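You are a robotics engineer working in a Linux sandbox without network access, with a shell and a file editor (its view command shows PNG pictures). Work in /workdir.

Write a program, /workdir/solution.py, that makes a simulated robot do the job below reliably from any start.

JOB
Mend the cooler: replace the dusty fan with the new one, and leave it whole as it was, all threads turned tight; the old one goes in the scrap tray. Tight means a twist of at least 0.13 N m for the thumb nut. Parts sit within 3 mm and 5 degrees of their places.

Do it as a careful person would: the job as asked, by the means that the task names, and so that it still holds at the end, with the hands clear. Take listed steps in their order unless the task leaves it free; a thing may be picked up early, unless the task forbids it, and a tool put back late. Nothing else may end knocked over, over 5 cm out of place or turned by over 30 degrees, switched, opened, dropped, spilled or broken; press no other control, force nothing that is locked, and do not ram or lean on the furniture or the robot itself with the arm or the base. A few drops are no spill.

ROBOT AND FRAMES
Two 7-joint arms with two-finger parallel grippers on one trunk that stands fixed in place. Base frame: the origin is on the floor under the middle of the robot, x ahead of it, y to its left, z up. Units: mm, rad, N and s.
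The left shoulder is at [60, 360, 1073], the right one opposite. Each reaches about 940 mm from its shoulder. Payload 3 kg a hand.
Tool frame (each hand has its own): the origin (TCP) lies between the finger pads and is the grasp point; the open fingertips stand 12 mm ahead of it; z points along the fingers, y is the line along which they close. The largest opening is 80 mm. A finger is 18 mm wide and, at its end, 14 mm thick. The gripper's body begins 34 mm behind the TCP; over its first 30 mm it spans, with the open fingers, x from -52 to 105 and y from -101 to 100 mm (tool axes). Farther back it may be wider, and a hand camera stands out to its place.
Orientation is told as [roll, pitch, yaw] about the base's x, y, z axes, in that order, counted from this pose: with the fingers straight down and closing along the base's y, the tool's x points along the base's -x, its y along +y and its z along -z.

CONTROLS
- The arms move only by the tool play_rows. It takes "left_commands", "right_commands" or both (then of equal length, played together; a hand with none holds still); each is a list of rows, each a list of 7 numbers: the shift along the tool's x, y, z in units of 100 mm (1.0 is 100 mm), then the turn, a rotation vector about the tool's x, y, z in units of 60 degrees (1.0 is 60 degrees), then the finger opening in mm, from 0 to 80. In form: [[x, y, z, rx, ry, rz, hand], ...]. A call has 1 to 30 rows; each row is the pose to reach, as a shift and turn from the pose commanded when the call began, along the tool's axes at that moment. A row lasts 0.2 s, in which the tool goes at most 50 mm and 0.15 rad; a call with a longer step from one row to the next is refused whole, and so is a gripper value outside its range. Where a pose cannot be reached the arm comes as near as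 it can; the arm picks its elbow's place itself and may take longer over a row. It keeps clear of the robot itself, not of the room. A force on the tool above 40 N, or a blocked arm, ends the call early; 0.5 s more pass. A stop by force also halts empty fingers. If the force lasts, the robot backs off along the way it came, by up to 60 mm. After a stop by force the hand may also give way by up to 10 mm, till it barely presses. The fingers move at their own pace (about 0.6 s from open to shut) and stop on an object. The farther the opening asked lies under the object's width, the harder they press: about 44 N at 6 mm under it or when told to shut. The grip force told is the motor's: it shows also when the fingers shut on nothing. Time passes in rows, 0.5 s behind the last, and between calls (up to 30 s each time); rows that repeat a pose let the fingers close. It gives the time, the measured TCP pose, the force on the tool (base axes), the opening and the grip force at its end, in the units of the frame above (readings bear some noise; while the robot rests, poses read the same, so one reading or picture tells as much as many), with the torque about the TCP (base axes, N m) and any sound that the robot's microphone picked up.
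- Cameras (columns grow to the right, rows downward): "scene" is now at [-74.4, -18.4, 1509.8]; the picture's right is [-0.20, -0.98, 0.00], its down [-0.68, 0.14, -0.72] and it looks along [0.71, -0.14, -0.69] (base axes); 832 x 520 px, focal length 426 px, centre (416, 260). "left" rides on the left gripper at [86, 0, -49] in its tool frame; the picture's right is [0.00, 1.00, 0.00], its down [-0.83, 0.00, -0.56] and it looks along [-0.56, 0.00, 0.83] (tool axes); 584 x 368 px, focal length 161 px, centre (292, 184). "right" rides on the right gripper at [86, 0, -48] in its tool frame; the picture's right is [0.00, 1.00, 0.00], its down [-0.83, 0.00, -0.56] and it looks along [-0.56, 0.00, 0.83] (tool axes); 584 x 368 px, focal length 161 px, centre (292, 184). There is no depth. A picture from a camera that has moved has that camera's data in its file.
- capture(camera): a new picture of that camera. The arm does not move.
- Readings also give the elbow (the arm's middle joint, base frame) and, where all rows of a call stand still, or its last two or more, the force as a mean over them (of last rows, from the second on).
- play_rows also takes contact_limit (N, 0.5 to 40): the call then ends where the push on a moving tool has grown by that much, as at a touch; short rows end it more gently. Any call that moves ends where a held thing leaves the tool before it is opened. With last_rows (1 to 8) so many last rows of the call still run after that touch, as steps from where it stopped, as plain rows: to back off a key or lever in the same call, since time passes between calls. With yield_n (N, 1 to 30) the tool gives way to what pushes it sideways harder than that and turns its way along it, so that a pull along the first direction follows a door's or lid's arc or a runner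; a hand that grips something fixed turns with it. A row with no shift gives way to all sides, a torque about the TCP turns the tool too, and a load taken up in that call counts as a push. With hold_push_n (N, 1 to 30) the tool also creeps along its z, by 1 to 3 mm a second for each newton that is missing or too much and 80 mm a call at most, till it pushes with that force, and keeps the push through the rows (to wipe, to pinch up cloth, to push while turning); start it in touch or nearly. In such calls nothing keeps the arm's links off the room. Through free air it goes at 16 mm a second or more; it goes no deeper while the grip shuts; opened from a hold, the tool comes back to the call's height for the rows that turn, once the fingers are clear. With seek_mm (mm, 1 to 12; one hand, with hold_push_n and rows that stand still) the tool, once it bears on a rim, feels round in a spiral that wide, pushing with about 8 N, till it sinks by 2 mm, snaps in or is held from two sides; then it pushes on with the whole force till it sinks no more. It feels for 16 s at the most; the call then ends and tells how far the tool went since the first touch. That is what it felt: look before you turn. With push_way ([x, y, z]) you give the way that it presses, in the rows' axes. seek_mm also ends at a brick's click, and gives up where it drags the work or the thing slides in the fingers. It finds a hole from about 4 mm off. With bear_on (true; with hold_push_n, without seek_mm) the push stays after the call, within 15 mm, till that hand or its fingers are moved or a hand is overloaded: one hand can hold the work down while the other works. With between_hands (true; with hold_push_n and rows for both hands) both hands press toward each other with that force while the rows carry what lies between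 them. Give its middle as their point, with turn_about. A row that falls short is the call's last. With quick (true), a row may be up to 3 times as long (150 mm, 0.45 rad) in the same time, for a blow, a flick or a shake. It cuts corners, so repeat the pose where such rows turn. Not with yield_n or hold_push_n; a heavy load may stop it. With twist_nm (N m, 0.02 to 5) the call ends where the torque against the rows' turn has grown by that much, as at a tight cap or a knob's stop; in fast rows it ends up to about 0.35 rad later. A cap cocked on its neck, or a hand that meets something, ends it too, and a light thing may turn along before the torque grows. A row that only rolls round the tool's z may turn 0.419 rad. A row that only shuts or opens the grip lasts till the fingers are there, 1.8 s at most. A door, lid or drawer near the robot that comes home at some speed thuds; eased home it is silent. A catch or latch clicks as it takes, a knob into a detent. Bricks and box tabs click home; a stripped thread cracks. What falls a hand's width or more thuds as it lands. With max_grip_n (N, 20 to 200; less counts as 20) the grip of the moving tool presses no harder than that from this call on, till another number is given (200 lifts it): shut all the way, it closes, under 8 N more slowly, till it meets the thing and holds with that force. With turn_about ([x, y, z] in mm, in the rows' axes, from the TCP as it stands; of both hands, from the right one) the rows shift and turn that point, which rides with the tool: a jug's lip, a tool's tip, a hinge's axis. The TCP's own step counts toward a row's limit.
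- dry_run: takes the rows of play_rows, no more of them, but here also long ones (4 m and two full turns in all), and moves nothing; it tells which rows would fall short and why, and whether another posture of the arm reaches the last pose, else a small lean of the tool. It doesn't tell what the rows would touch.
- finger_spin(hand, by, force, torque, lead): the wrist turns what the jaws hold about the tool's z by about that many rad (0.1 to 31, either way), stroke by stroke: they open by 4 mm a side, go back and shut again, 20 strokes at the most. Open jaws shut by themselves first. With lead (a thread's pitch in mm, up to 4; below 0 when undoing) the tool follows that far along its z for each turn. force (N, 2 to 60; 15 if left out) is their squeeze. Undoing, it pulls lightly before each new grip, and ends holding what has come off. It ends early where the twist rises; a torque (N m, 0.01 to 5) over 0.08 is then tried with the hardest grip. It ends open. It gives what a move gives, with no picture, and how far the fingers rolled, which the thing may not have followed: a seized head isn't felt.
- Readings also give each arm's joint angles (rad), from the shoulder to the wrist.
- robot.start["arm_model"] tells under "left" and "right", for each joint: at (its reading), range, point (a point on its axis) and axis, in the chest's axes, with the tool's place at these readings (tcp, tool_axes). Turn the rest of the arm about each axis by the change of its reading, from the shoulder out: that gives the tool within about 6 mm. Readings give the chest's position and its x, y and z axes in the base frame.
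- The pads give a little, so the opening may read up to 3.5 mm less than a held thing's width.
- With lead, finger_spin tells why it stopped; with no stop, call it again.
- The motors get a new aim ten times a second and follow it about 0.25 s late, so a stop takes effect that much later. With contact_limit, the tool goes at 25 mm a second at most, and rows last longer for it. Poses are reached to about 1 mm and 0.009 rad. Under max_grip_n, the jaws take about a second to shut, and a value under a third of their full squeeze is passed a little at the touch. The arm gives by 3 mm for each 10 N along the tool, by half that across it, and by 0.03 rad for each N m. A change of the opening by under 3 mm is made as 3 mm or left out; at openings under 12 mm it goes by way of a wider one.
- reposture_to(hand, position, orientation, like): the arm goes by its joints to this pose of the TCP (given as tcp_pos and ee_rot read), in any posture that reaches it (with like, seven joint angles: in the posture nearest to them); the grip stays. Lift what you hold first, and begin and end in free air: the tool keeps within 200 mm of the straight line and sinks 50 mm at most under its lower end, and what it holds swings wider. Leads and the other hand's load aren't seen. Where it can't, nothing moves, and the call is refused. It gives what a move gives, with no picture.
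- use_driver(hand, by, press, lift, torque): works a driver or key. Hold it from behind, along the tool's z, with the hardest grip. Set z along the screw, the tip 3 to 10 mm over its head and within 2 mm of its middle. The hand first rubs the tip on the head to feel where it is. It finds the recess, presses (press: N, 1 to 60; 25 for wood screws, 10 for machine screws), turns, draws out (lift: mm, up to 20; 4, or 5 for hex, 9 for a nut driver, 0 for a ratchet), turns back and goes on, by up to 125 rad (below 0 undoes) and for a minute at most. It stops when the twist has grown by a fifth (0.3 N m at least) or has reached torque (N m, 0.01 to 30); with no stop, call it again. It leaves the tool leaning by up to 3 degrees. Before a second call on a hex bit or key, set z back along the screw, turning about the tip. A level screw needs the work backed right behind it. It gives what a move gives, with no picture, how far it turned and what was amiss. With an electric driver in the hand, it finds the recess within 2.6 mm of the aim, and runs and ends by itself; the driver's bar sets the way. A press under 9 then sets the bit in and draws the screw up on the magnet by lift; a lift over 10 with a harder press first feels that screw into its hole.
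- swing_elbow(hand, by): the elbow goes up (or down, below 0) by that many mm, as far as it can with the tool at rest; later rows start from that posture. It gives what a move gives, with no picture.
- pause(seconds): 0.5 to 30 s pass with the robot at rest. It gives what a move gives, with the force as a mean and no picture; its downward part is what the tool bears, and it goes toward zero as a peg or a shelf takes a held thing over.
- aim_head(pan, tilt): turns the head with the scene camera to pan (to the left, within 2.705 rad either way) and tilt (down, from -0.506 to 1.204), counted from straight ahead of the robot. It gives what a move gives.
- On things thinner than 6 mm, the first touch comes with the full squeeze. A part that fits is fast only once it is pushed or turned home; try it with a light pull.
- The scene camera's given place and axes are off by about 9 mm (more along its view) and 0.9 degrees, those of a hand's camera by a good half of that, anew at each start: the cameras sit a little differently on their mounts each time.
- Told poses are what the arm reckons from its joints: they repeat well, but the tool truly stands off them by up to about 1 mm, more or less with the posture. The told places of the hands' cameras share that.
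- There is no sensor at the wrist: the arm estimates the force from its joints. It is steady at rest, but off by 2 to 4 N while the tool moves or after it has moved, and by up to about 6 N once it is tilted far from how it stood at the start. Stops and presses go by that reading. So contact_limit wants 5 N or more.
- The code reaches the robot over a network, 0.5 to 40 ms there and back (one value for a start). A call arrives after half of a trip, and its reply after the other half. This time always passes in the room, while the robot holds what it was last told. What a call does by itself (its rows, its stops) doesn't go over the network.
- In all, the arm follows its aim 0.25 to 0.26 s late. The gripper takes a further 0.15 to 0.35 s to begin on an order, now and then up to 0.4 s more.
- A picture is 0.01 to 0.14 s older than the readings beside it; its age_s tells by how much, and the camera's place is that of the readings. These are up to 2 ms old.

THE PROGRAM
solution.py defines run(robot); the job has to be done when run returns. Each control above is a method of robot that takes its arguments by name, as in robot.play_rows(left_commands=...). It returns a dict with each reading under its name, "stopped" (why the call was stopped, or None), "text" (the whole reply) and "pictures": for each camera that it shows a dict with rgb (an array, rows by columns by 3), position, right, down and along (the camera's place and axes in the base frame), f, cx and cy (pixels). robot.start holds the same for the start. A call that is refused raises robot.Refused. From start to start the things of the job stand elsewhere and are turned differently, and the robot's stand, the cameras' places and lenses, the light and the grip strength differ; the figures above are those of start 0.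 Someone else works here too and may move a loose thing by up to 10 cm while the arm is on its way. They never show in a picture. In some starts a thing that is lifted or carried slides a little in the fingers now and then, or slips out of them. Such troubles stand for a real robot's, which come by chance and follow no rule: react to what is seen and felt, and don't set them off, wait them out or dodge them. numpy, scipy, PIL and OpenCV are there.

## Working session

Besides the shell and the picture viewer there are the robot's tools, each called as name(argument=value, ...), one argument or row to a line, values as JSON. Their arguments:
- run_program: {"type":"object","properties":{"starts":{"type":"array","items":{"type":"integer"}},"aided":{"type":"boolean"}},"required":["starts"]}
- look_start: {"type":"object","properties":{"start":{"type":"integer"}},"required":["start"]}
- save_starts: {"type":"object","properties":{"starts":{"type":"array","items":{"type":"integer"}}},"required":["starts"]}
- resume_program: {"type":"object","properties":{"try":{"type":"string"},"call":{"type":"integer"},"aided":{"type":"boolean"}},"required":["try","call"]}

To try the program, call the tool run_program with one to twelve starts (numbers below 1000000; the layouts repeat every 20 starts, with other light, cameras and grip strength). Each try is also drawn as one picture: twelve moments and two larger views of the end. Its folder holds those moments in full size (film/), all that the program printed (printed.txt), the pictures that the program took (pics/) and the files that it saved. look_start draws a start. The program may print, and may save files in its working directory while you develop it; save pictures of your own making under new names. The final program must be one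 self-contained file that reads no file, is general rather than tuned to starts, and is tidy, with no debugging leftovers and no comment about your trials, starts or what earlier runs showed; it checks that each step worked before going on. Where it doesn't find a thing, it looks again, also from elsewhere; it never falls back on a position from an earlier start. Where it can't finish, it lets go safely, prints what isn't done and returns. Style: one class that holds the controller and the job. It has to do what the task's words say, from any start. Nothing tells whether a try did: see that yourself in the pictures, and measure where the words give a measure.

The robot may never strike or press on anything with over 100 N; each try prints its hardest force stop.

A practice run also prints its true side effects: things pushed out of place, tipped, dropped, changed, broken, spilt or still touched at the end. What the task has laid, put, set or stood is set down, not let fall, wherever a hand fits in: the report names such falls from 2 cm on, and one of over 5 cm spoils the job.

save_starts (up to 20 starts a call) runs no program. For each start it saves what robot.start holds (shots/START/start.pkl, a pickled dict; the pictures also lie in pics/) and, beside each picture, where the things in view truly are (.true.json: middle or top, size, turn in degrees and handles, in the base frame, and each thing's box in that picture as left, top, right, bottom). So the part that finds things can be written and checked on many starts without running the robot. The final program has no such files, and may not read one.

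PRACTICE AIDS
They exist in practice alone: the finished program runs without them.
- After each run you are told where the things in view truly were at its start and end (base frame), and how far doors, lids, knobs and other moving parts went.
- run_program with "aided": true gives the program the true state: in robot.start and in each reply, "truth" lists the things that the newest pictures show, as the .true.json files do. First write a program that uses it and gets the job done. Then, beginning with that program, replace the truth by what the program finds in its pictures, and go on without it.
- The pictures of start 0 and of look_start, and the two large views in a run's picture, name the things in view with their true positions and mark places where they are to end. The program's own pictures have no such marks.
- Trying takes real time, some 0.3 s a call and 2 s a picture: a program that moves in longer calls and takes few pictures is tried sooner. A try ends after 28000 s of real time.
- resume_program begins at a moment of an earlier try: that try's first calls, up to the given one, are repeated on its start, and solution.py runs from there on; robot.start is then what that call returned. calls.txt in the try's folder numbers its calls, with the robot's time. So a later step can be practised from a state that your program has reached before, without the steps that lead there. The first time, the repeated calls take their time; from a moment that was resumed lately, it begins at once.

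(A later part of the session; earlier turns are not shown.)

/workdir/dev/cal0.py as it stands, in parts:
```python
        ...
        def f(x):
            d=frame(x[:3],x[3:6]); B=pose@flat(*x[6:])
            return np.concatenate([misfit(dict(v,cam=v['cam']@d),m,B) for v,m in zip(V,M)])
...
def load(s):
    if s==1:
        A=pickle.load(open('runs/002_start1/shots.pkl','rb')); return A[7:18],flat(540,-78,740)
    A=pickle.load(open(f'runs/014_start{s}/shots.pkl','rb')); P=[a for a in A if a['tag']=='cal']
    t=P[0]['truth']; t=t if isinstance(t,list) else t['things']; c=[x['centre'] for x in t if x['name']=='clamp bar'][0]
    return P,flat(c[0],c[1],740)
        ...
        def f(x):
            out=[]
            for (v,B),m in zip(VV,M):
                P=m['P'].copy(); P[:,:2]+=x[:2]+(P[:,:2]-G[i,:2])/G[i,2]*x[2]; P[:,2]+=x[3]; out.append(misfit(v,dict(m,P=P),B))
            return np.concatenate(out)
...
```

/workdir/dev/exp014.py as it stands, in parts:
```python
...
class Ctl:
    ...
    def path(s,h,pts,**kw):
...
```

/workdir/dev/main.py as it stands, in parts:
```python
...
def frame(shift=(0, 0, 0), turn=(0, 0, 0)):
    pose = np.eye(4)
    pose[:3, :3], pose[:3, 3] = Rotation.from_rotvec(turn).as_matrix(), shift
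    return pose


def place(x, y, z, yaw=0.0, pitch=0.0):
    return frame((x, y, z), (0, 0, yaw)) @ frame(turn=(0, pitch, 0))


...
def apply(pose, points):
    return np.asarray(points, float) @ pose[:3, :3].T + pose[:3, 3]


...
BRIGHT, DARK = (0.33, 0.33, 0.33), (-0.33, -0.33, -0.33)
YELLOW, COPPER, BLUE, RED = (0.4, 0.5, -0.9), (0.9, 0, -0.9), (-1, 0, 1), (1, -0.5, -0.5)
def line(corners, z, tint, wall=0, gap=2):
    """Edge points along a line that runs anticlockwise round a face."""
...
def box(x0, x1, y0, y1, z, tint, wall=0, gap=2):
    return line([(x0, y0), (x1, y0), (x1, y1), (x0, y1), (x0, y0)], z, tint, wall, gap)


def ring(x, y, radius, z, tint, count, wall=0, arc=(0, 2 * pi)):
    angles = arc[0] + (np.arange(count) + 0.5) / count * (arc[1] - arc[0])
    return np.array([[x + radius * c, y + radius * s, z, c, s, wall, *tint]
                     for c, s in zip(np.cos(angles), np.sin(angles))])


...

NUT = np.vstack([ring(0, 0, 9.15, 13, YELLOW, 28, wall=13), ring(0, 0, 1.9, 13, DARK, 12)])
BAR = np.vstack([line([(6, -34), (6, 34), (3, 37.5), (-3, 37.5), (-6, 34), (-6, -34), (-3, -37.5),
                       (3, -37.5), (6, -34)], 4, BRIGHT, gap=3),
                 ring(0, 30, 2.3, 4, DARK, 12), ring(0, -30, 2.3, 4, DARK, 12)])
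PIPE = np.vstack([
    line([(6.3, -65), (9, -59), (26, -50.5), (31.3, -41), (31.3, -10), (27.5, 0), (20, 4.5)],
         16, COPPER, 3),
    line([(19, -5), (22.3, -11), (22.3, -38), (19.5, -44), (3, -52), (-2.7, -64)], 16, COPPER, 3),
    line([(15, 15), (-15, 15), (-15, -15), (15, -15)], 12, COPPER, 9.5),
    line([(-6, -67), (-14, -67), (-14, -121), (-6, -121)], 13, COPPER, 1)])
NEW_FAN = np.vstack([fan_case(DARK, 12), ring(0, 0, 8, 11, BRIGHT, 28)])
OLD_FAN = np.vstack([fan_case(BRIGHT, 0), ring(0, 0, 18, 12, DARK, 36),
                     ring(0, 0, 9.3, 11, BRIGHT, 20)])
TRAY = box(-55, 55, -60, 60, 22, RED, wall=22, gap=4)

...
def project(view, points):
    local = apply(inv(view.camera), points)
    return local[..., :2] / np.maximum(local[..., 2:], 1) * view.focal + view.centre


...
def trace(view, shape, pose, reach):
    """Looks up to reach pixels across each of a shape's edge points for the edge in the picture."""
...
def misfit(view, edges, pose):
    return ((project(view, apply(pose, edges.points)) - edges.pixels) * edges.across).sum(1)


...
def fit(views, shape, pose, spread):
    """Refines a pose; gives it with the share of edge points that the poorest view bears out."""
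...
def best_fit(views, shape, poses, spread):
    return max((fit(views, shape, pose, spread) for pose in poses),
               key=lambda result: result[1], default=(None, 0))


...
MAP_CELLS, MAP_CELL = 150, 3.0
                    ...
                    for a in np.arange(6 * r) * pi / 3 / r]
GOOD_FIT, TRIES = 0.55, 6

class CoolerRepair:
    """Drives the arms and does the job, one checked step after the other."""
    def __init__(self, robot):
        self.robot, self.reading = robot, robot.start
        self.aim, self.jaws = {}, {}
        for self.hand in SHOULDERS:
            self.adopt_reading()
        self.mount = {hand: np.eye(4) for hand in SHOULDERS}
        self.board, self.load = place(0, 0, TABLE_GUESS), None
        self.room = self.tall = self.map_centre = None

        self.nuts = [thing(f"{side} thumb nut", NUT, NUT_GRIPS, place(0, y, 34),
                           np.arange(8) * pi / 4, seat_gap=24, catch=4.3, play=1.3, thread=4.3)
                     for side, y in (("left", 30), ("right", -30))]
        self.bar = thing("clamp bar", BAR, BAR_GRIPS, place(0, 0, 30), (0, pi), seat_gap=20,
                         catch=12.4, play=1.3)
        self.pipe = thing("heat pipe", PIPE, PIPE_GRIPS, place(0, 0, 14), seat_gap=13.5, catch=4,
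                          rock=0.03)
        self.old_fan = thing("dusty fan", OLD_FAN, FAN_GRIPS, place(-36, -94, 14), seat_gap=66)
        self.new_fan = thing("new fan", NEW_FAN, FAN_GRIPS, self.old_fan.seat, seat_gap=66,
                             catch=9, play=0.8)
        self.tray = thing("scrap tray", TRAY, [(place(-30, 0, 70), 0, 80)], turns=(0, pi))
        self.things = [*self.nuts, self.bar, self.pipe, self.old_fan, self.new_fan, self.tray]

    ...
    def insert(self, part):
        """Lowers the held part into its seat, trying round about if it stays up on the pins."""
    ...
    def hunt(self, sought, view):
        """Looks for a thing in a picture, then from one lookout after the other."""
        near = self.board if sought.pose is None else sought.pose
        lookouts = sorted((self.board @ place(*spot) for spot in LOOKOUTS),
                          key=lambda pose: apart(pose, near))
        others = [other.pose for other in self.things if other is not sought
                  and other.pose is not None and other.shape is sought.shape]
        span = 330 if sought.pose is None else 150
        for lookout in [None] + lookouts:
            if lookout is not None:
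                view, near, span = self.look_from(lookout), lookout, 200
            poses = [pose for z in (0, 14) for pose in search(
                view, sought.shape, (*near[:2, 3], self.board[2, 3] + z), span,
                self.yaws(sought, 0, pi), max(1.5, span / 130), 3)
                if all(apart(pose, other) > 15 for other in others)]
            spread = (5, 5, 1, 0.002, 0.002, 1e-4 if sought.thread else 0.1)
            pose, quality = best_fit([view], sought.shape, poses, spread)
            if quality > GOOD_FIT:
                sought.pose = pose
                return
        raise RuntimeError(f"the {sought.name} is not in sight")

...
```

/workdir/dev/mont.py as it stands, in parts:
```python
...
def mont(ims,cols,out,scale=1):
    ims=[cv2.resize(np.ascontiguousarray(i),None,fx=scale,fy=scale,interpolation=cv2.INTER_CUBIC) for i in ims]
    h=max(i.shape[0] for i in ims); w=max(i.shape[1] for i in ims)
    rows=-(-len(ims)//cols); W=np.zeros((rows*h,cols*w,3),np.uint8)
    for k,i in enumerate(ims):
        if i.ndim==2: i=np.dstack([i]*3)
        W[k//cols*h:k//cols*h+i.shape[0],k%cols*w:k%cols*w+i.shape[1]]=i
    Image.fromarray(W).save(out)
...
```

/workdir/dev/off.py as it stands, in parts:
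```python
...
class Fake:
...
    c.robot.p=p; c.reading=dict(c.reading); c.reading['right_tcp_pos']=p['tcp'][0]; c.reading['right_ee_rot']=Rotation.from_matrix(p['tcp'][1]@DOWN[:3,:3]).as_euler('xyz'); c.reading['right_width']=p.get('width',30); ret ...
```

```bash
        sizes = np.bincount(labels[self.cells(border)], minlength=labels.max() + 1)
        bare = (labels > 0) & (sizes[labels] > 10)
        self.room = cv2.distanceTransform(bare.astype(np.uint8), cv2.DIST_L2, 5) * MAP_CELL
        big = cv2.morphologyEx((self.room == 0).astype(np.uint8), cv2.MORPH_OPEN, np.ones((33, 33)))
        big[:MAP_CELLS + int(70 / MAP_CELL)] = 0
        self.tall = cv2.distanceTransform(big, cv2.DIST_L2, 5) * MAP_CELL
        return view

    def cells(self, points):
        index = np.round((points[..., :2] - self.map_centre) / MAP_CELL).astype(int) + MAP_CELLS
        return tuple(np.moveaxis(np.clip(index, 0, 2 * MAP_CELLS), -1, 0))

    def height(self, pose):
        return pose[2, 3] - self.board[2, 3]

    def crowding(self, pose):
        """How far the gripper's body would reach into a leaflet, which leans back as it rises."""
        if self.tall is None:
            return 0
        depth = self.tall[self.cells(apply(pose, HAND_OUTLINE))].max()
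        return max(0, depth - 0.35 * (self.height(pose) + 34))

    def skyline(self, part, pose, margin, points=None):
        """The height of the tallest known thing near a part's outline (or the points) at a pose."""
        points = apply(pose, part.shape[:, :3] if points is None else points)
        blocks = [(self.board, *PLATE), (self.board, *STUDS)]
        blocks += [(other.pose, other.shape[:, :2].min(0), other.shape[:, :2].max(0),
                    self.height(other.pose) + other.shape[:, 2].max())
                   for other in self.things if other is not part and other.pose is not None]
        tallest = 0
        for origin, low, high, top in blocks:
            local = apply(inv(origin), points)[:, :2]
            if ((local + margin > low) & (local - margin < high)).all(1).any():
                tallest = max(tallest, top)
        return tallest

    def free_spot(self, part, tried):
        """A nearby place on the bare table with room for the held part and the fingers."""
        now = self.told() @ inv(part.held)
        level = place(0, 0, self.board[2, 3], heading(now))
        fingers = [(x, side * (self.load_width / 2 + 18), 0) for x in (-9, 9) for side in (-1, 1)]
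        outline = np.vstack([apply(level, part.shape[::3, :3]), apply(level @ part.held, fingers)])
        steps = np.arange(-400, 401, 10)
        spots = np.stack(np.meshgrid(steps, steps), -1).reshape(-1, 2) + self.map_centre
        room = self.room[self.cells(spots[:, None] + outline[:, :2])].min(1)
        reach = norm(spots + (level @ part.held)[:2, 3] - SHOULDERS["right"], axis=1)
        cost = (norm(spots - now[:2, 3], axis=1) - 6 * np.minimum(room, 22)
                + 3 * np.maximum(0, abs(reach - 530) - 180))
        for k in np.argsort(cost):
            spot = frame((*spots[k], 0)) @ level
            if (room[k] > 6 and self.strain(spot @ part.held) < 10 and reach[k] < REACH[1] - 20
                    and self.crowding(spot @ part.held) == 0 and self.skyline(part, spot, 15) == 0
                    and all(apart(spot, other) > 50 for other in tried)):
                return spot
        raise RuntimeError(f"the table has no room for the {part.name}")

    # ------------------------------------------------------------------------------------- motion

    def told(self):
        turn = Rotation.from_euler("xyz", self.reading[self.hand + "_ee_rot"])
        return frame(self.reading[self.hand + "_tcp_pos"], turn.as_rotvec())

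    def adopt_reading(self):
        self.aim[self.hand] = self.told()
        self.jaws[self.hand] = min(80, self.reading[self.hand + "_width"])

    def wrist(self, pose, hand):
        """How far a pose turns the wrist from the middle of its range."""
        x, y = pose[:2, 3] - SHOULDERS[hand]
        return (heading(pose) - np.arctan2(y, x) - 0.8 + pi) % (2 * pi) - pi

    def strain(self, pose, hand=None):
        """How awkward a pose is for an arm: 10 and more where it is out of reach."""
        hand = hand or self.hand
        reach, wrist = norm(pose[:2, 3] - SHOULDERS[hand]), abs(self.wrist(pose, hand))
        beyond = max(REACH[0] - reach, reach - REACH[1], 100 * (wrist - 2.4))
        return 0.3 * wrist + (20 + beyond if beyond > 0 else 0)

    def spell(self, pose):
        """A pose as x, y, z, yaw and pitch, with the yaw unwound as the wrist will have it."""
        x, y = pose[:2, 3] - SHOULDERS[self.hand]
        yaw = np.arctan2(y, x) + 0.8 + self.wrist(pose, self.hand)
        return np.array([*pose[:3, 3], yaw, -np.arcsin(pose[2, 0])])

    def play(self, steps, **limits):
        """Plays (pose, opening) steps as one call. True if it ran to its end."""
        start, rows = self.aim[self.hand] @ DOWN, []
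        for pose, jaws in steps:
            shift, turn = between(start, pose @ DOWN)
            rows.append([*shift / 100, *turn * 3 / pi, jaws])
        rows = np.round(rows, 3)
        self.reading = self.robot.play_rows(**{self.hand + "_commands": rows.tolist()}, **limits)
        aim = start @ frame(rows[-1, :3] * 100, rows[-1, 3:6] * pi / 3) @ DOWN
        if self.reading["stopped"]:
            aim[2, 3] = self.told()[2, 3]
        shift, turn = between(aim, self.told())
        arrived = norm(shift) < 3 and norm(turn) < 0.05
        self.aim[self.hand], self.jaws[self.hand] = aim if arrived else self.told(), rows[-1, 6]
        return arrived and not self.reading["stopped"]

    def set_jaws(self, opening):
        self.play([(self.aim[self.hand], opening)])

    def move(self, poses, step=45, jaws=None, rests=0, **limits):
        """Goes through the poses in straight lines. True if it got to the last."""
        rows = [self.spell(self.aim[self.hand])]
        for end in map(self.spell, poses):
            way = end - rows[-1]
            count = int(np.ceil(max(norm(way[:3]) / step, norm(way[3:]) / 0.13) - 1e-3))
            rows += list(np.linspace(rows[-1], end, count + 1)[1:])
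        steps = [(place(*row), self.jaws[self.hand] if jaws is None else jaws)
                 for row in (rows[1:] or rows) + rows[-1:] * rests]
        return all(self.play(steps[k:k + 30], **limits) for k in range(0, len(steps), 30))

    def travel(self, pose, jaws):
        """Takes the empty hand to a pose by way of a safe height, and lets it come to rest."""
        for safe in (70, 130):
            ends = (self.aim[self.hand], pose)
            if apart(*ends) < 8 and safe == 70:
                safe = 0
            path = [above(end, max(0, safe - self.height(end))) for end in ends]
            if self.move(path + [pose], jaws=jaws, rests=2) or not self.reading["stopped"]:
                return
        raise RuntimeError("the arm met something on its way")

    def settle(self, pose):
        """Goes to a pose in free air and takes out the arm's small lag."""
        for _ in range(3):
            self.move([pose], step=10)
            shift, turn = between(self.aim[self.hand], self.told())
            if norm(shift) < 0.35 and norm(turn) < 0.004:
                return
            self.aim[self.hand] = self.aim[self.hand] @ frame(0.7 * shift, 0.7 * turn)
        self.move([pose], step=10)

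    def rest(self):
        x, y = SHOULDERS[self.hand]
        now = self.aim[self.hand]
        self.move([above(now, max(0, 150 - self.height(now)))])
        self.travel(place(x + 340, y, 1080), 80)

    def change_to(self, hand):
        if hand != self.hand:
            self.rest()
            self.hand = hand


def run(robot):
    CoolerRepair(robot).run()
E
cat > dev/hook.py <<'E'


# ---- dev hook
import pickle as _pk, time as _tm, traceback as _tb
_LOG = open('log.txt', 'w'); _PICS = []; _D = [0]; _T = {}
np.set_printoptions(suppress=True, precision=2, linewidth=220)
def _p(*a): print('  ' * _D[0], *a, file=_LOG, flush=True)
def _rel(s, T):
    sh, tu = between(s.board, T); return '(%.1f %.1f %.1f | %.1f %.1f %.1f)' % (*sh, *np.degrees(Rotation.from_rotvec(tu).as_euler('xyz')))
def _fmt(s, a):
    if isinstance(a, SimpleNamespace): return getattr(a, 'name', 'view')
    if isinstance(a, np.ndarray) and a.shape == (4, 4): return _rel(s, a)
    if isinstance(a, (float, np.floating)): return '%.2f' % a
    if isinstance(a, list): return '[%d]' % len(a)
    return str(a)
def _truth(s, part):
    key = part.name.replace('left ', '').replace('right ', '')
    return [(np.round(np.array(t['centre']) - s.board[:3, 3], 1).tolist(), t['yaw'] + 90, t['tilt']) for t in _T.get('t', []) if key in t['name'] and 'centre' in t]
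def _wrap(name, post=None):
    f = getattr(CoolerRepair, name)
    def g(s, *a, **k):
        _p('>', name, *[_fmt(s, x) for x in a], 't=%.0f' % s.reading['time_s']); _D[0] += 1
        try: r = f(s, *a, **k)
        finally: _D[0] -= 1
        if r is not None or post: _p('<', name, _fmt(s, r) if r is not None else '', post(s, *a) if post else '')
        return r
    setattr(CoolerRepair, name, g)
for _n in 'take_off scrap put_on screw_on inspect withdraw pick set_down lay_aside insert tighten turn_nut free_spot'.split(): _wrap(_n)
_wrap('find_board', lambda s: (s.board[:3, 3], heading(s.board)))
_wrap('calibrate', lambda s: (s.board[:3, 3], round(heading(s.board), 4), s.mount['right'][:3, 3], between(np.eye(4), s.mount['right'])[1] * 100))
_wrap('locate', lambda s, p: (_rel(s, p.pose), _truth(s, p)))
_wrap('hunt', lambda s, p, v: (_rel(s, p.pose), _truth(s, p)))
_wrap('reach_for', lambda s, p, *a: (s.hand, _rel(s, s.told())))
_wrap('check_hold', lambda s, p: (s.reading[s.hand + '_width'], s.reading[s.hand + '_finger_force'], _rel(s, s.told() @ inv(p.held))))
_wrap('feel_down', lambda s, *a: (_rel(s, s.told()), s.reading[s.hand + '_wrist_force'], s.reading[s.hand + '_width']))
_fit0 = fit; _S = [None]
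def fit(views, shape, pose, spread):
    r = _fit0(views, shape, pose, spread)
    if _S[0]: _p('fit', [getattr(v, 'n', -1) for v in views], _rel(_S[0], r[0]), 'q %.2f' % r[1])
    return r
_look0 = CoolerRepair.look
def _look(s):
    v = _look0(s); v.n = len(_PICS)
    _PICS.append(dict(rgb=v.rgb.astype('u1'), mask=np.packbits(v.mask), camera=v.camera, focal=v.focal, centre=v.centre, told=s.told(), hand=s.hand, mount=s.mount[s.hand], board=s.board, width=s.reading[s.hand + '_width'], truth=_T.get('t'), poses={t.name: t.pose for t in s.things}, time=s.reading['time_s']))
    return v
CoolerRepair.look = _look
class _Robot:
    def __init__(s, r): s._r = r; s.start = r.start; s.Refused = r.Refused; s.n = 0
    def __getattr__(s, name):
        f = getattr(s._r, name)
        def g(**k):
            o = f(**k); s.n += 1; t = o.get('truth')
            if t: _T['t'] = t if isinstance(t, list) else t['things']
            if name == 'finger_spin': _p('spin', k['torque'], o['stopped'], o['right_ee_rot'], o['right_width'], [l[:90] for l in o['text'].split('\n') if 'roll' in l])
            elif o.get('stopped') and not ('contact_limit' in k and 'as much as was asked' in o['stopped']): _p('!! call', s.n, o['stopped'][:200])
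            snd = [l for l in o['text'].split('\n') if 'sound' in l.lower() or 'heard' in l.lower() or 'thud' in l.lower()]
            if snd: _p('!! sound', s.n, snd)
            return o
        return g
_play0 = CoolerRepair.play
def _play(s, steps, **k):
    r = _play0(s, steps, **k)
    if not r and not s.reading['stopped']: _p('!! short', s.robot.n, _rel(s, steps[-1][0]), _rel(s, s.told()), s.reading[s.hand + '_joint angles'])
    return r
CoolerRepair.play = _play
def run(robot):
    c = CoolerRepair(_Robot(robot)); _S[0] = c; t0 = _tm.process_time()
    try: c.run()
    except Exception: _p(_tb.format_exc()); print(_tb.format_exc()[-600:])
    _p('END t', c.reading['time_s'], 'cpu', _tm.process_time() - t0, 'calls', c.robot.n, 'pics', len(_PICS))
    _pk.dump(_PICS, open('views.pkl', 'wb'))
E
cat > dev/off.py <<'E'
import sys,pickle; sys.path.insert(0,'/workdir/dev')
from main import *
import main
from mont import mont,bright
np.set_printoptions(suppress=True,precision=2,linewidth=200)
def views(run):
    out=[]
    for p in pickle.load(open(f'/workdir/runs/{run}/views.pkl','rb')):
        v=SimpleNamespace(**p); v.rgb=v.rgb.astype('f4'); v.mask=np.unpackbits(v.mask).reshape(v.rgb.shape[:2]); out.append(v)
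    return out
def rel(B,T):
    sh,tu=between(B,T); return '(%.2f %.2f %.2f | %.1f %.1f %.1f)'%(*sh,*np.degrees(Rotation.from_rotvec(tu).as_euler('xyz')))
def overlay(view,S,pose,size=420,pad=10):
    e=trace(view,S,pose,2); uv=project(view,apply(pose,e.points)); c=(uv.min(0)+uv.max(0))/2; h=(uv.max(0)-uv.min(0)).max()/2+pad; z=size/2/h
    M=np.array([[z,0,size/2-z*c[0]],[0,z,size/2-z*c[1]]]); im=(view.rgb/255)**.75*255*(.75+.25*view.mask[...,None]); im=cv2.warpAffine(im.astype('u1'),M,(size,size),flags=cv2.INTER_CUBIC)
    for q,p,a in zip(uv,e.pixels,e.across):
        col=(0,0,255) if norm(a)==0 else (0,255,0) if norm(q-p)<.8 else (255,0,255)
        cv2.circle(im,tuple((M@[*q,1]).round().astype(int).tolist()),1,col,-1)
    cv2.putText(im,'%.2f'%e.quality,(4,14),0,.5,(255,255,0),1); return im
class Fake:
    """replays old shots"""
    Refused=KeyError
    def __init__(s): s.start=pickle.load(open('/workdir/shots/1/start.pkl','rb'))
    def capture(s,camera): return {'pictures':{camera:s.p}}
def old(c,p):
    c.robot.p=p; c.reading=dict(c.reading); c.reading['right_tcp_pos']=p['tcp'][0]; c.reading['right_ee_rot']=Rotation.from_matrix(p['tcp'][1]@DOWN[:3,:3]).as_euler('xyz'); c.reading['right_width']=p.get('width',30); return c.look()
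E
cat > /tmp/t1.py <<'E'
import sys; sys.path.insert(0,'/workdir/dev')
from off import *
import time
CAL=pickle.load(open('dev/cal.pkl','rb')); ims=[]
for s in (0,2,3,6,9,10,13,14):
    A=pickle.load(open(f'runs/014_start{s}/shots.pkl','rb')); c=CoolerRepair(Fake()); m,B=CAL[s]
    O=[a for a in A if a['tag']=='over' and a['cam']=='right']; C=[a for a in A if a['tag']=='cal']
    for p in O:
        t=time.time(); g=search(old(c,p),BOARD,(p['tcp'][0][0]+120,p['tcp'][0][1],740),280,np.arange(-.6,.61,.1),3,1)[0]; print(s,'coarse',rel(B,g),round(time.time()-t,2))
    v=old(c,C[0]); poses=search(v,BOARD,g[:3,3],45,heading(g)+np.arange(-.12,.13,.04),1.5,2)
    pose,q=best_fit([v],BOARD_MARKS,poses,(5,5,8,.02,.02,.05)); print('  fine',rel(B,pose),round(q,2))
    c.mount['right']=frame(m[:3],m[3:]); c.board=B; v=old(c,O[1]); c.look_from=lambda *a:v
    c.survey(); im,_=plan_view(v,c.map_centre,B[2,3],MAP_CELLS,MAP_CELL); im=im.copy(); im[c.room>0]=im[c.room>0]*.6+(0,80,0); im[c.tall>0]=im[c.tall>0]*.6+(100,0,0); ims.append(im.astype('u1')[::-1,::-1])
    for th in (c.tray,c.new_fan):
        t=time.time()
        try: c.hunt(th,v); print('  ',th.name,rel(B,th.pose),round(trace(v,th.shape,th.pose,2).quality,2),round(time.time()-t,2))
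        except RuntimeError as e: print(e)
mont(ims,4,'v/a.png',1.5)
E
python /tmp/t1.py
```

```text
0 coarse (-32.45 4.62 0.28 | 0.0 0.0 4.9) 0.41
0 coarse (-27.61 14.35 0.28 | 0.0 0.0 4.9) 0.35
  fine (0.64 7.78 -11.39 | 1.5 1.1 0.4) 0.68
   scrap tray (14.15 -269.26 0.57 | -0.0 -0.0 -89.9) 0.55 0.46
   new fan (-67.94 141.43 -6.20 | -0.1 -0.1 -132.5) 1.0 0.88
2 coarse (-0.34 -4.47 -0.27 | 0.0 0.0 -0.2) 0.31
2 coarse (-2.53 -2.36 -0.27 | 0.0 0.0 5.5) 0.32
  fine (3.64 -3.86 -0.69 | -0.3 -0.2 0.4) 0.75
   scrap tray (14.93 -281.77 -13.25 | 0.1 0.3 -0.3) 0.82 0.38
   new fan (-157.80 -11.74 -3.55 | 0.0 0.0 -174.2) 0.99 0.84
3 coarse (-11.02 5.45 -0.62 | 0.0 0.0 7.1) 0.32
3 coarse (-5.14 1.98 -0.62 | 0.0 0.0 7.1) 0.32
  fine (-7.92 1.26 7.60 | -0.2 -0.4 1.9) 0.78
   scrap tray (15.86 -286.44 -11.26 | 0.4 0.3 -0.7) 0.81 0.35
   new fan (-152.00 75.32 -3.50 | 0.0 0.0 57.7) 1.0 0.79
6 coarse (4.01 0.78 -0.93 | 0.0 0.0 -0.8) 0.34
6 coarse (1.15 -3.17 -0.93 | 0.0 0.0 -0.8) 0.35
  fine (0.63 1.29 3.39 | 0.1 -0.5 -1.3) 0.79
   scrap tray (12.30 -277.02 -7.04 | 0.5 0.2 -0.4) 0.84 0.37
   new fan (-92.65 194.76 -4.00 | -0.1 0.0 13.4) 1.0 0.81
9 coarse (-5.23 -8.61 -0.21 | 0.0 0.0 -1.0) 0.33
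9 coarse (-7.77 -5.36 -0.21 | 0.0 0.0 -1.0) 0.35
  fine (-2.31 -6.33 -4.91 | -0.0 -0.3 -1.1) 0.83
   scrap tray (14.43 -276.09 -12.22 | 0.3 0.2 -0.3) 0.85 0.42
   new fan (-20.71 241.61 -1.85 | 0.0 -0.1 -159.9) 0.99 0.86
10 coarse (-0.96 2.41 -0.92 | 0.0 0.0 -0.5) 0.35
10 coarse (-3.05 4.43 -0.92 | 0.0 0.0 5.3) 0.35
  fine (3.03 1.42 -1.51 | -0.5 -0.3 -0.1) 0.82
   scrap tray (16.09 -280.77 -10.77 | 0.3 0.4 -0.4) 0.87 0.41
   new fan (-50.21 163.29 -2.27 | -0.0 -0.1 -170.3) 1.0 0.87
13 coarse (5.30 3.35 -0.57 | 0.0 0.0 -0.4) 0.35
13 coarse (5.50 3.65 -0.57 | 0.0 0.0 -0.4) 0.35
  fine (5.47 3.24 0.53 | 0.1 -0.5 -0.7) 0.8
   scrap tray (10.15 -278.12 -12.29 | 0.2 0.0 0.2) 0.92 0.4
   new fan (86.58 -121.67 2.48 | -0.0 0.2 -53.8) 1.0 0.83
14 coarse (-2.07 -1.50 1.05 | 0.0 0.0 -0.3) 0.33
14 coarse (1.44 0.98 1.05 | 0.0 0.0 -0.3) 0.33
  fine (-0.17 -1.18 0.91 | -0.5 -0.4 0.3) 0.81
   scrap tray (10.32 -276.16 -13.41 | 0.4 0.0 0.0) 0.95 0.35
   new fan (-156.84 -139.31 -1.89 | -0.0 0.0 20.2) 0.65 0.8
```

View /workdir/v/a.png

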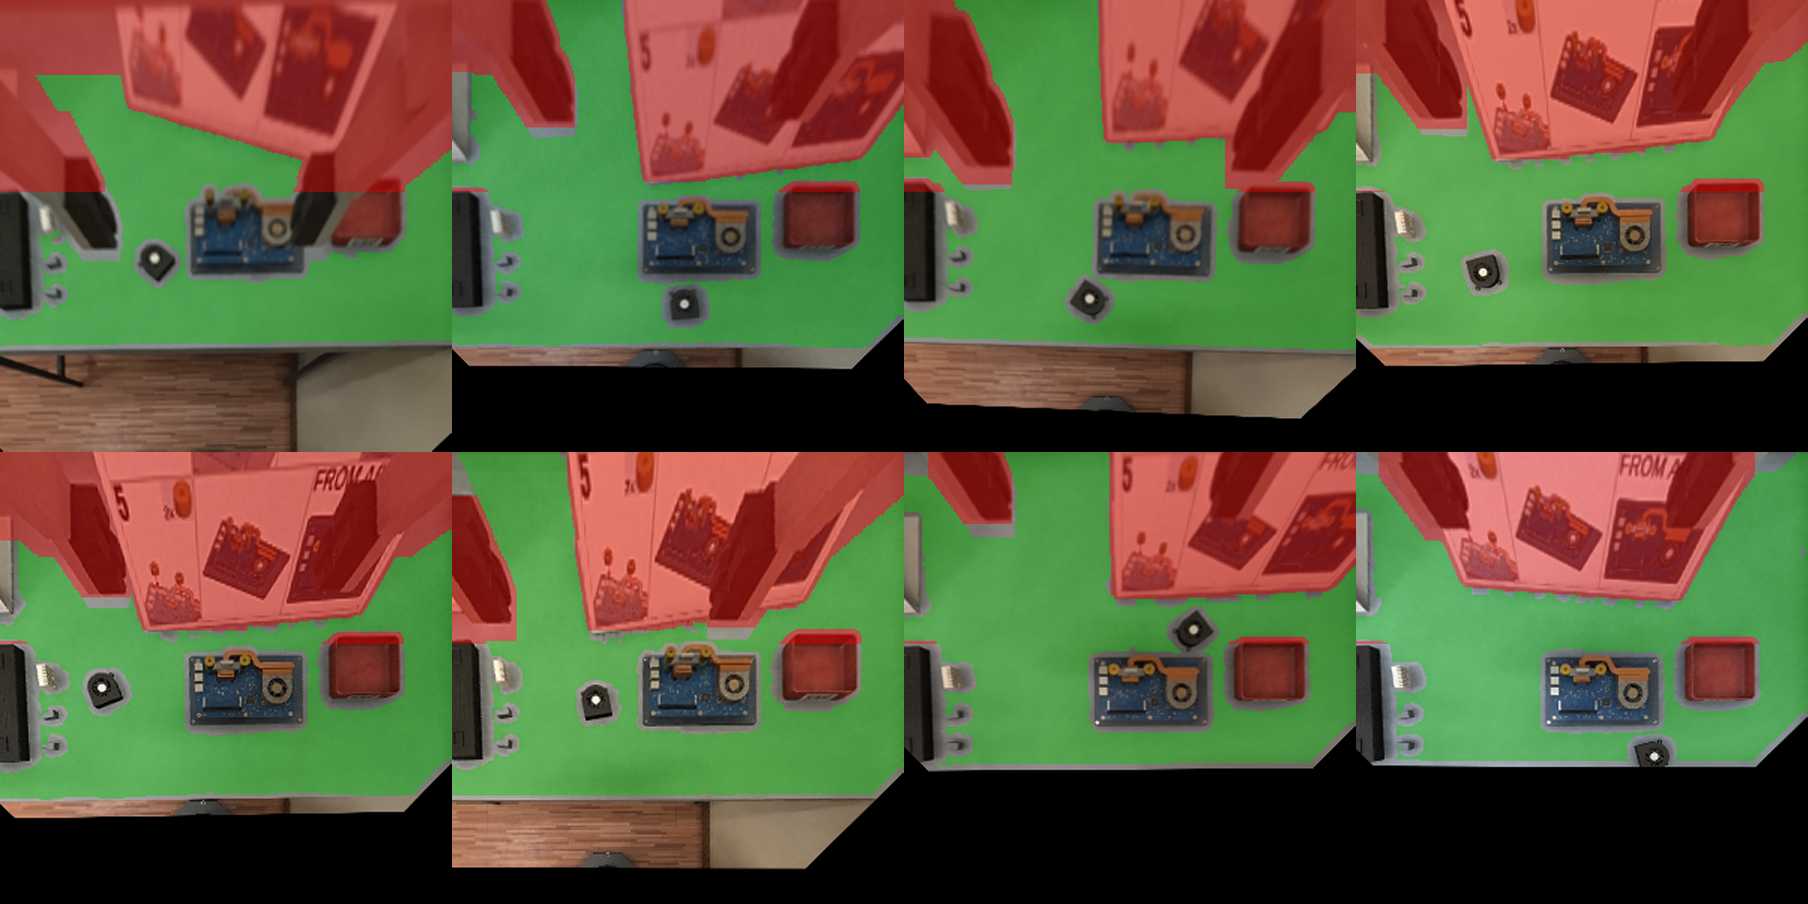

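```bash
cd /workdir; cat > /tmp/t2.py <<'E'
import sys; sys.path.insert(0,'/workdir/dev')
from off import *
CAL=pickle.load(open('dev/cal.pkl','rb')); ims=[]
c=CoolerRepair(Fake()); m,B=CAL[1]; c.mount['right']=frame(m[:3],m[3:]); c.board=B
A=pickle.load(open('runs/009_start1/shots.pkl','rb')); A8=pickle.load(open('runs/008_start1/shots.pkl','rb'))
for i in (15,10,16): ims.append(overlay(old(c,A[i]),TRAY,B@place(7,-267,0)))
A2=pickle.load(open('runs/014_start13/shots.pkl','rb')); m,B2=CAL[13]; c2=CoolerRepair(Fake()); c2.mount['right']=frame(m[:3],m[3:])
ims.append(overlay(old(c2,A2[3]),TRAY,B2@place(7,-267,0)))
V=[old(c,A[i]) for i in (6,7,8,9)]
P,q=fit(V,PIPE,place(400-26.8,-190+26,740),(5,5,2,.03,.03,.1)); print(rel(B,P),q); ims+=[overlay(v,PIPE,P) for v in V]
V=[old(c,A8[i]) for i in (23,24,25)]
P,q=fit(V,PIPE,B@place(0,0,14),(5,5,2,.03,.03,.1)); print(rel(B,P),q); ims+=[overlay(v,PIPE,P) for v in V]
V=[old(c,A8[i]) for i in (22,)]
P,q=fit(V,BAR,place(350,-60,740),(5,5,.1,.002,.002,.1)); print(rel(B,P),q); ims+=[overlay(v,BAR,P) for v in V]
V=[old(c,A8[i]) for i in (16,18)]
P,q=fit(V,BAR,B@place(0,0,30),(5,5,2,.002,.002,.1)); print(rel(B,P),q); ims+=[overlay(v,BAR,P) for v in V]
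V=[old(c,A[i]) for i in (10,11)]
P,q=fit(V,OLD_FAN,B@place(-36,-94,14),(5,5,2,.002,.002,.1)); print(rel(B,P),q); ims+=[overlay(v,OLD_FAN,P) for v in V]
mont(ims,4,'v/a.png',1)
E
python /tmp/t2.py
```

```text
(-168.20 -85.58 -1.32 | -0.9 0.8 -0.1) 0.7169811320754716
(-0.03 0.06 14.97 | 0.4 0.7 -0.0) 0.6855345911949685
(-190.42 18.49 -0.79 | 0.4 0.0 0.2) 0.8780487804878049
(-0.01 -0.48 30.93 | 0.1 -0.0 -0.2) 0.524390243902439
(-36.80 -94.08 13.87 | 0.0 -0.3 -0.4) 0.8983050847457628
```

View /workdir/v/a.png

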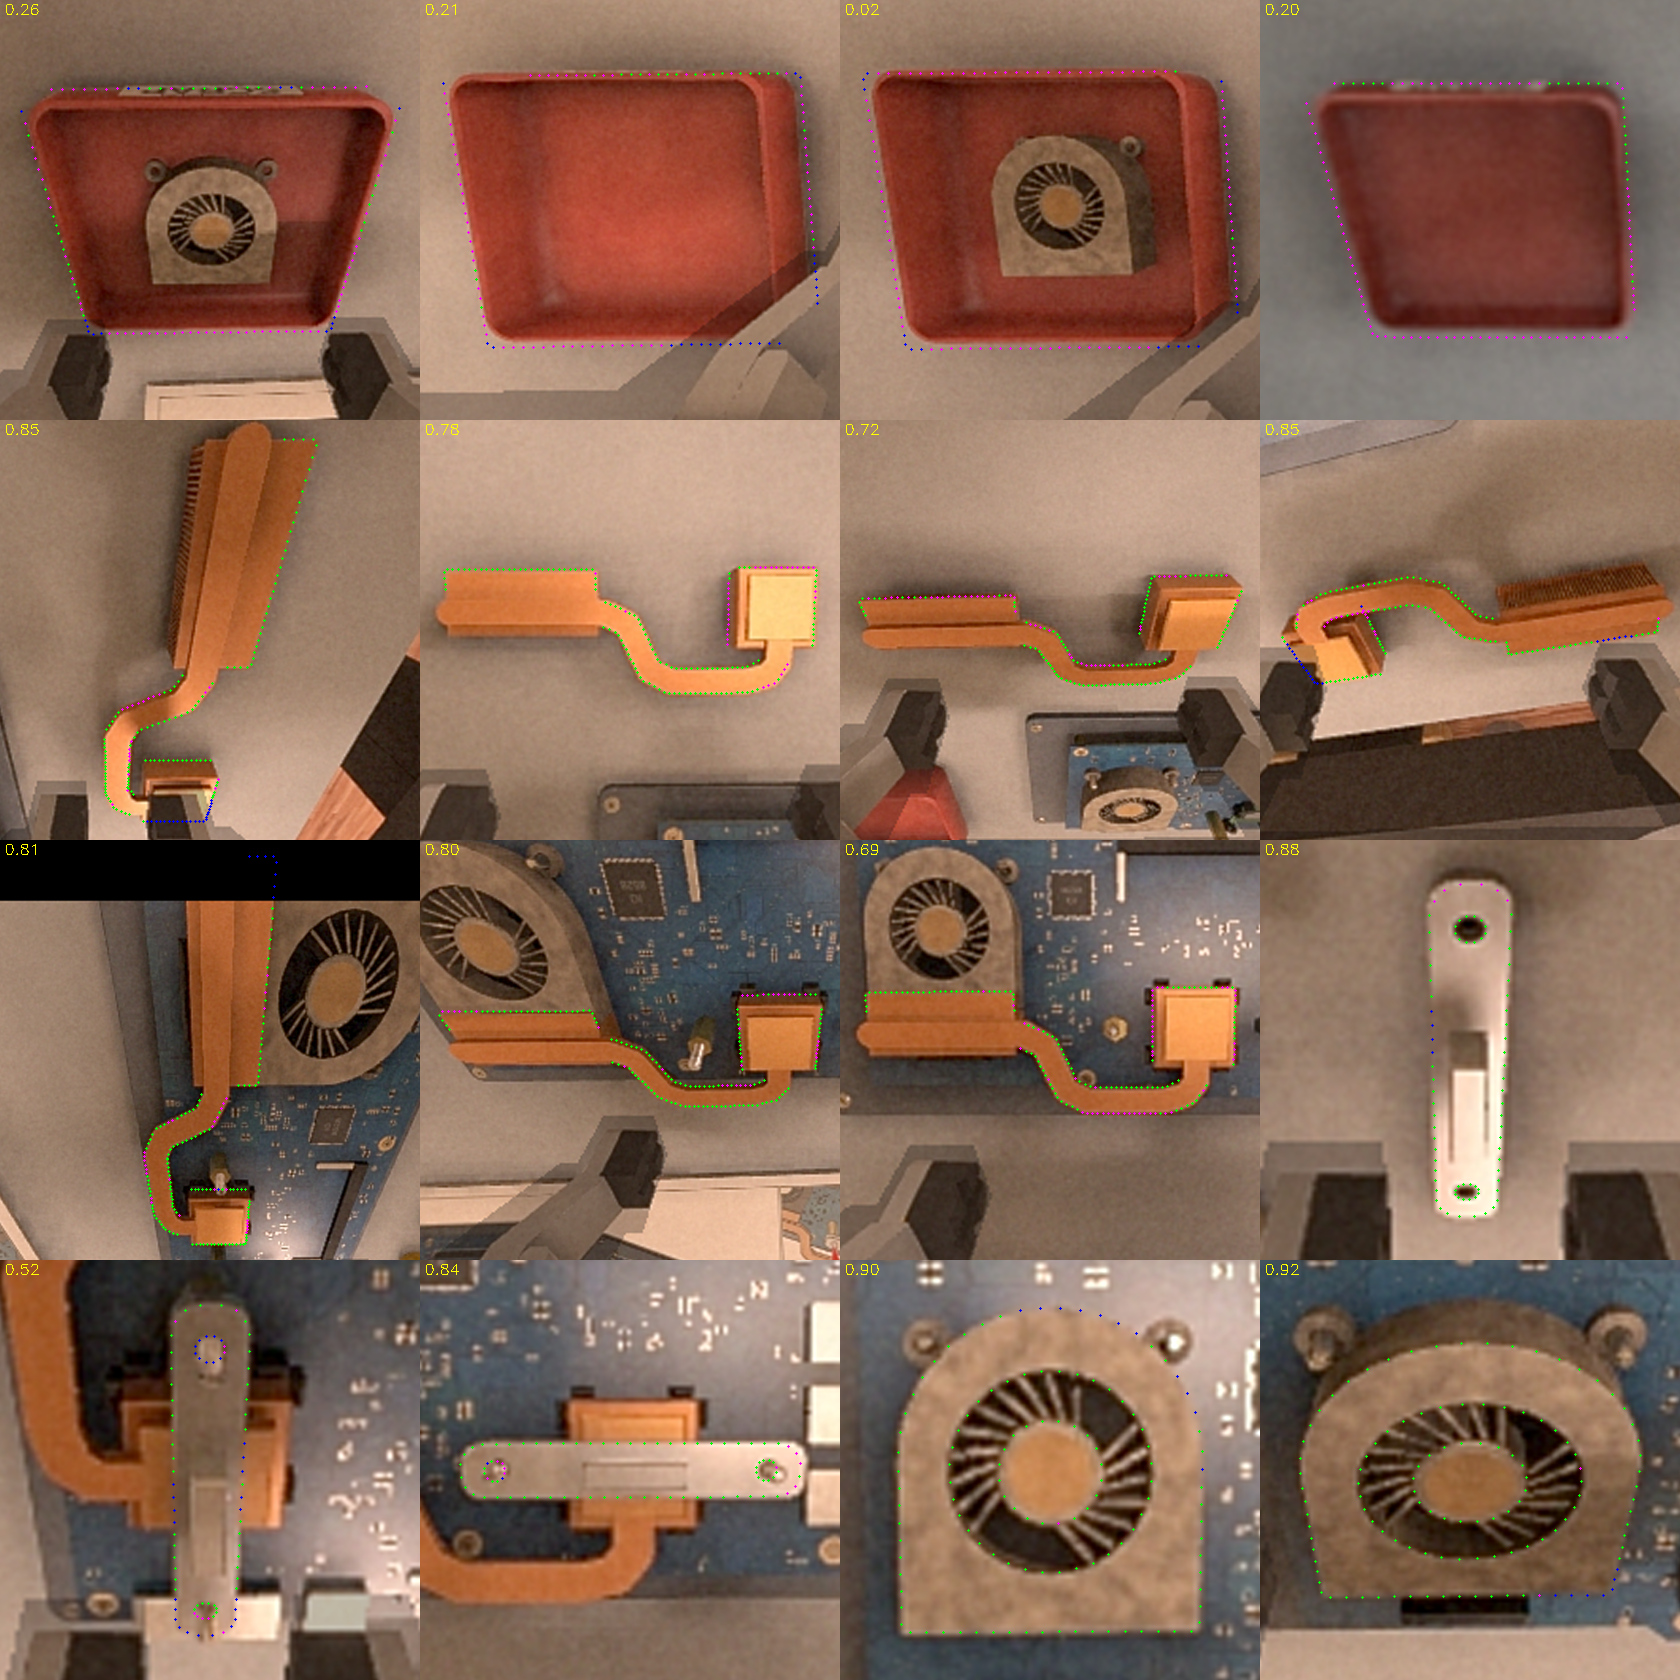

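```bash
cd /workdir; cp dev/cal.pkl /tmp/cal_keep.pkl; python dev/cal0.py | tail -20; cat > /tmp/t3.py <<'E'
import sys; sys.path.insert(0,'/workdir/dev')
from off import *
CAL=pickle.load(open('dev/cal.pkl','rb')); VV=[]
for s in (0,2,3,6,9,10,13,14):
    A=pickle.load(open(f'runs/014_start{s}/shots.pkl','rb')); c=CoolerRepair(Fake()); m,B=CAL[s]; c.mount['right']=frame(m[:3],m[3:])
    VV+=[(old(c,a),B@place(7,-267,0)) for a in A if a['tag']=='cal']
from scipy.optimize import least_squares
def tray(x):
    return [line([(-45,-x[1]),(45,-x[1])],x[2],RED,x[3],4),line([(x[0],-50),(x[0],50)],x[2],RED,x[3],4),line([(45,x[1]),(-45,x[1])],x[2],RED,x[3],4),line([(-x[0],50),(-x[0],-50)],x[2],RED,x[3],4)]
for side in range(4):
    S=tray([53.5,58.5,22,22])[side]
    for facing in (0,1):
        rows=[]
        for v,P in VV:
            e=trace(v,S,P,4); f=(e.points[:,2]<10)==facing
            if not f.any(): continue
            r=misfit(v,e,P); n=np.c_[S[:,3:5],np.zeros(len(S))]
            d=lambda D: ((project(v,apply(P,e.points+D))-project(v,apply(P,e.points)))*e.across).sum(1)
            rows.append(np.c_[d(n),d(np.array([0,0,1.])),-r][f&(norm(e.across,axis=1)>0)])
        if rows:
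            R=np.vstack(rows); x=least_squares(lambda x:R[:,:2]@x-R[:,2],[0,0],loss='cauchy',f_scale=.5).x; print(side,facing,len(R),x,np.median(abs(R[:,:2]@x-R[:,2])).round(2))
E
python /tmp/t3.py
```

```text
1 [-4.1  1.7 -3.5] [0.0007 0.0071 0.0059] [ 0.38 -0.05  1.07] 0.0045 [0.92 0.92 0.72 0.89 0.78 0.71 0.85 0.82 0.83 0.88 0.88]
0 [ -5.3   5.9 -13. ] [-0.0023 -0.0046  0.0002] [-0.19  0.75 -0.28] 0.0145 [0.85 0.84 0.82 0.87 0.83 0.94]
2 [ 3.4 -1.2 -3. ] [ 0.0075 -0.0004  0.0125] [0.72 0.37 0.27] 0.0039 [0.87 0.85 0.86 0.91 0.86 0.93]
3 [1.8 2.3 8.9] [ 0.0041 -0.0209  0.0336] [ 1.49 -0.8   0.62] -0.0232 [0.8  0.73 0.82 0.72 0.76 0.69]
6 [-0.7 -0.7  2.5] [ 0.0026  0.0019 -0.0195] [-0.39  1.16  0.93] 0.0145 [0.84 0.8  0.34 0.87 0.83 0.91]
9 [ 4.4  5.6 -3.1] [ 0.0009  0.0112 -0.0116] [-0.32  1.2   0.21] 0.0181 [0.88 0.86 0.81 0.89 0.85 0.89]
10 [-2.  -1.2 -3.3] [0.0021 0.0024 0.0053] [0.08 0.79 0.92] 0.0082 [0.88 0.82 0.85 0.82 0.83 0.88]
13 [-3.2 -1.8 -3.5] [ 0.0077  0.0016 -0.0086] [-1.17  1.21  0.57] 0.0071 [0.83 0.83 0.82 0.91 0.84 0.96]
14 [-0.5  0.3  0.4] [0.0035 0.0041 0.0136] [ 0.46  0.81 -1.05] 0.006 [0.87 0.74 0.78 0.32 0.86 0.83]
  [-80.07  52.46   3.71  13.76] 0.25
  [-80.46 -37.81   3.77  13.72] 0.26
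  [ -80.75 -123.81    3.73   13.76] 0.24
  [ 21.66 -42.01   3.62  13.82] 0.34
  [24.19 52.01  3.72 13.71] 0.34
  [-0.   30.14  1.85 47.16] 0.22
  [ -0.22 -30.02   1.87  47.27] 0.29
  [-0.04 29.95  9.37 46.45] 0.46
  [ -0.22 -30.21   9.31  46.87] 0.49
  [-36.59 -93.97  18.22  25.78] 0.21
  [-36.51 -93.88   9.32  25.02] 0.3
0 0 254 [ 2.94 -0.97] 0.74
1 0 556 [ 0.46 -1.64] 0.24
2 1 698 [-2.65 -0.68] 0.48
3 0 324 [ 2.33 -0.89] 0.43
3 1 365 [-0.64 -2.75] 0.79
```

```bash
cd /workdir; python - <<'E'
s=open('dev/main.py').read()
s=s.replace('''        big = cv2.morphologyEx((self.room == 0).astype(np.uint8), cv2.MORPH_OPEN, np.ones((33, 33)))
        big[:MAP_CELLS + int(70 / MAP_CELL)] = 0
        self.tall = cv2.distanceTransform(big, cv2.DIST_L2, 5) * MAP_CELL
''','''        paper = (~bare & (mask > 0) & (brightness > table.mean() + 0.1)).astype(np.uint8)
        paper[:MAP_CELLS + int(50 / MAP_CELL)] = 0
        for operation, size in ((cv2.MORPH_CLOSE, 9), (cv2.MORPH_OPEN, 9), (cv2.MORPH_CLOSE, 45)):
            paper = cv2.morphologyEx(paper, operation, np.ones((size, size)))
        self.tall = cv2.distanceTransform(paper, cv2.DIST_L2, 5) * MAP_CELL
''')
s=s.replace("TRAY = box(-55, 55, -60, 60, 22, RED, wall=22, gap=4)","""TRAY = line([(54, -52), (54, 52), (47, 59), (-47, 59), (-54, 52), (-54, -52), (-47, -59), (47, -59),
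             (54, -52)], 21, RED, wall=19, gap=4)""")
s=s.replace("GOOD_FIT, TRIES = 0.55, 6","GOOD_FIT, TRIES = 0.4, 6")
s=s.replace("ring(0, 0, 9.15, 13, YELLOW","ring(0, 0, 9.25, 12.7, YELLOW").replace("ring(0, 0, 18, 12, DARK, 36)","ring(0, 0, 18.2, 11.8, DARK, 36)")
s=s.replace("spread = (5, 5, 1, 0.002, 0.002, 1e-4 if sought.thread else 0.1)\n            pose, quality = best_fit([view]","spread = (5, 5, 0.1, 0.002, 0.002, 1e-4 if sought.thread else 0.1)\n            pose, quality = best_fit([view]")
s=s.replace("self.room = self.tall = self.map_centre = None","self.room = self.tall = self.map_centre = None\n        self.load_width, self.failed_grips = 0, []")
s=s.replace("[(place(-30, 0, 70), 0, 80)]","[(place(-40, 0, 110), 0, 80)]")
open('dev/main.py','w').write(s)
E
python /tmp/t1.py | grep -v -e coarse -e fine; cat > dev/mk.sh <<'E'
#!/bin/bash
cd /workdir; cat dev/main.py dev/hook.py > solution.py; python -c "import ast;ast.parse(open('/workdir/solution.py').read())"
E
chmod +x dev/mk.sh; dev/mk.sh
```

```text
   scrap tray (6.14 -267.23 0.00 | 0.0 0.0 -0.0) 0.61 0.45
   new fan (-73.60 139.30 -0.07 | -0.1 -0.2 -132.8) 0.91 0.95
   scrap tray (5.71 -268.46 -0.19 | 0.3 0.3 -0.7) 0.85 0.43
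   new fan (-158.07 -11.28 -0.09 | 0.0 0.1 -174.2) 0.99 0.85
   scrap tray (4.14 -274.76 -0.08 | 0.3 0.3 -0.8) 0.83 0.33
   new fan (-153.50 74.71 -0.07 | 0.0 0.1 57.8) 0.99 0.82
   scrap tray (7.55 -269.62 0.01 | -0.3 0.0 -0.4) 0.84 0.4
   new fan (-93.97 192.56 -0.10 | -0.1 0.1 13.5) 1.0 0.83
   scrap tray (6.32 -263.88 -0.17 | 0.4 0.2 -0.4) 0.91 0.37
   new fan (-21.66 240.40 -0.04 | 0.0 -0.1 -159.9) 0.99 0.81
   scrap tray (5.01 -266.29 -0.02 | -0.1 0.2 -0.5) 0.88 0.39
   new fan (-51.93 163.05 -0.04 | -0.0 -0.1 -170.3) 1.0 0.82
   scrap tray (5.76 -266.22 -0.27 | 0.4 0.2 -0.1) 0.89 0.35
   new fan (88.04 -122.92 -0.07 | -0.0 0.2 -53.6) 1.0 0.84
   scrap tray (5.99 -263.19 -0.36 | 0.8 0.2 -0.1) 0.95 0.49
   new fan (-156.54 -138.28 -0.03 | 0.0 0.0 20.2) 0.61 0.97
```

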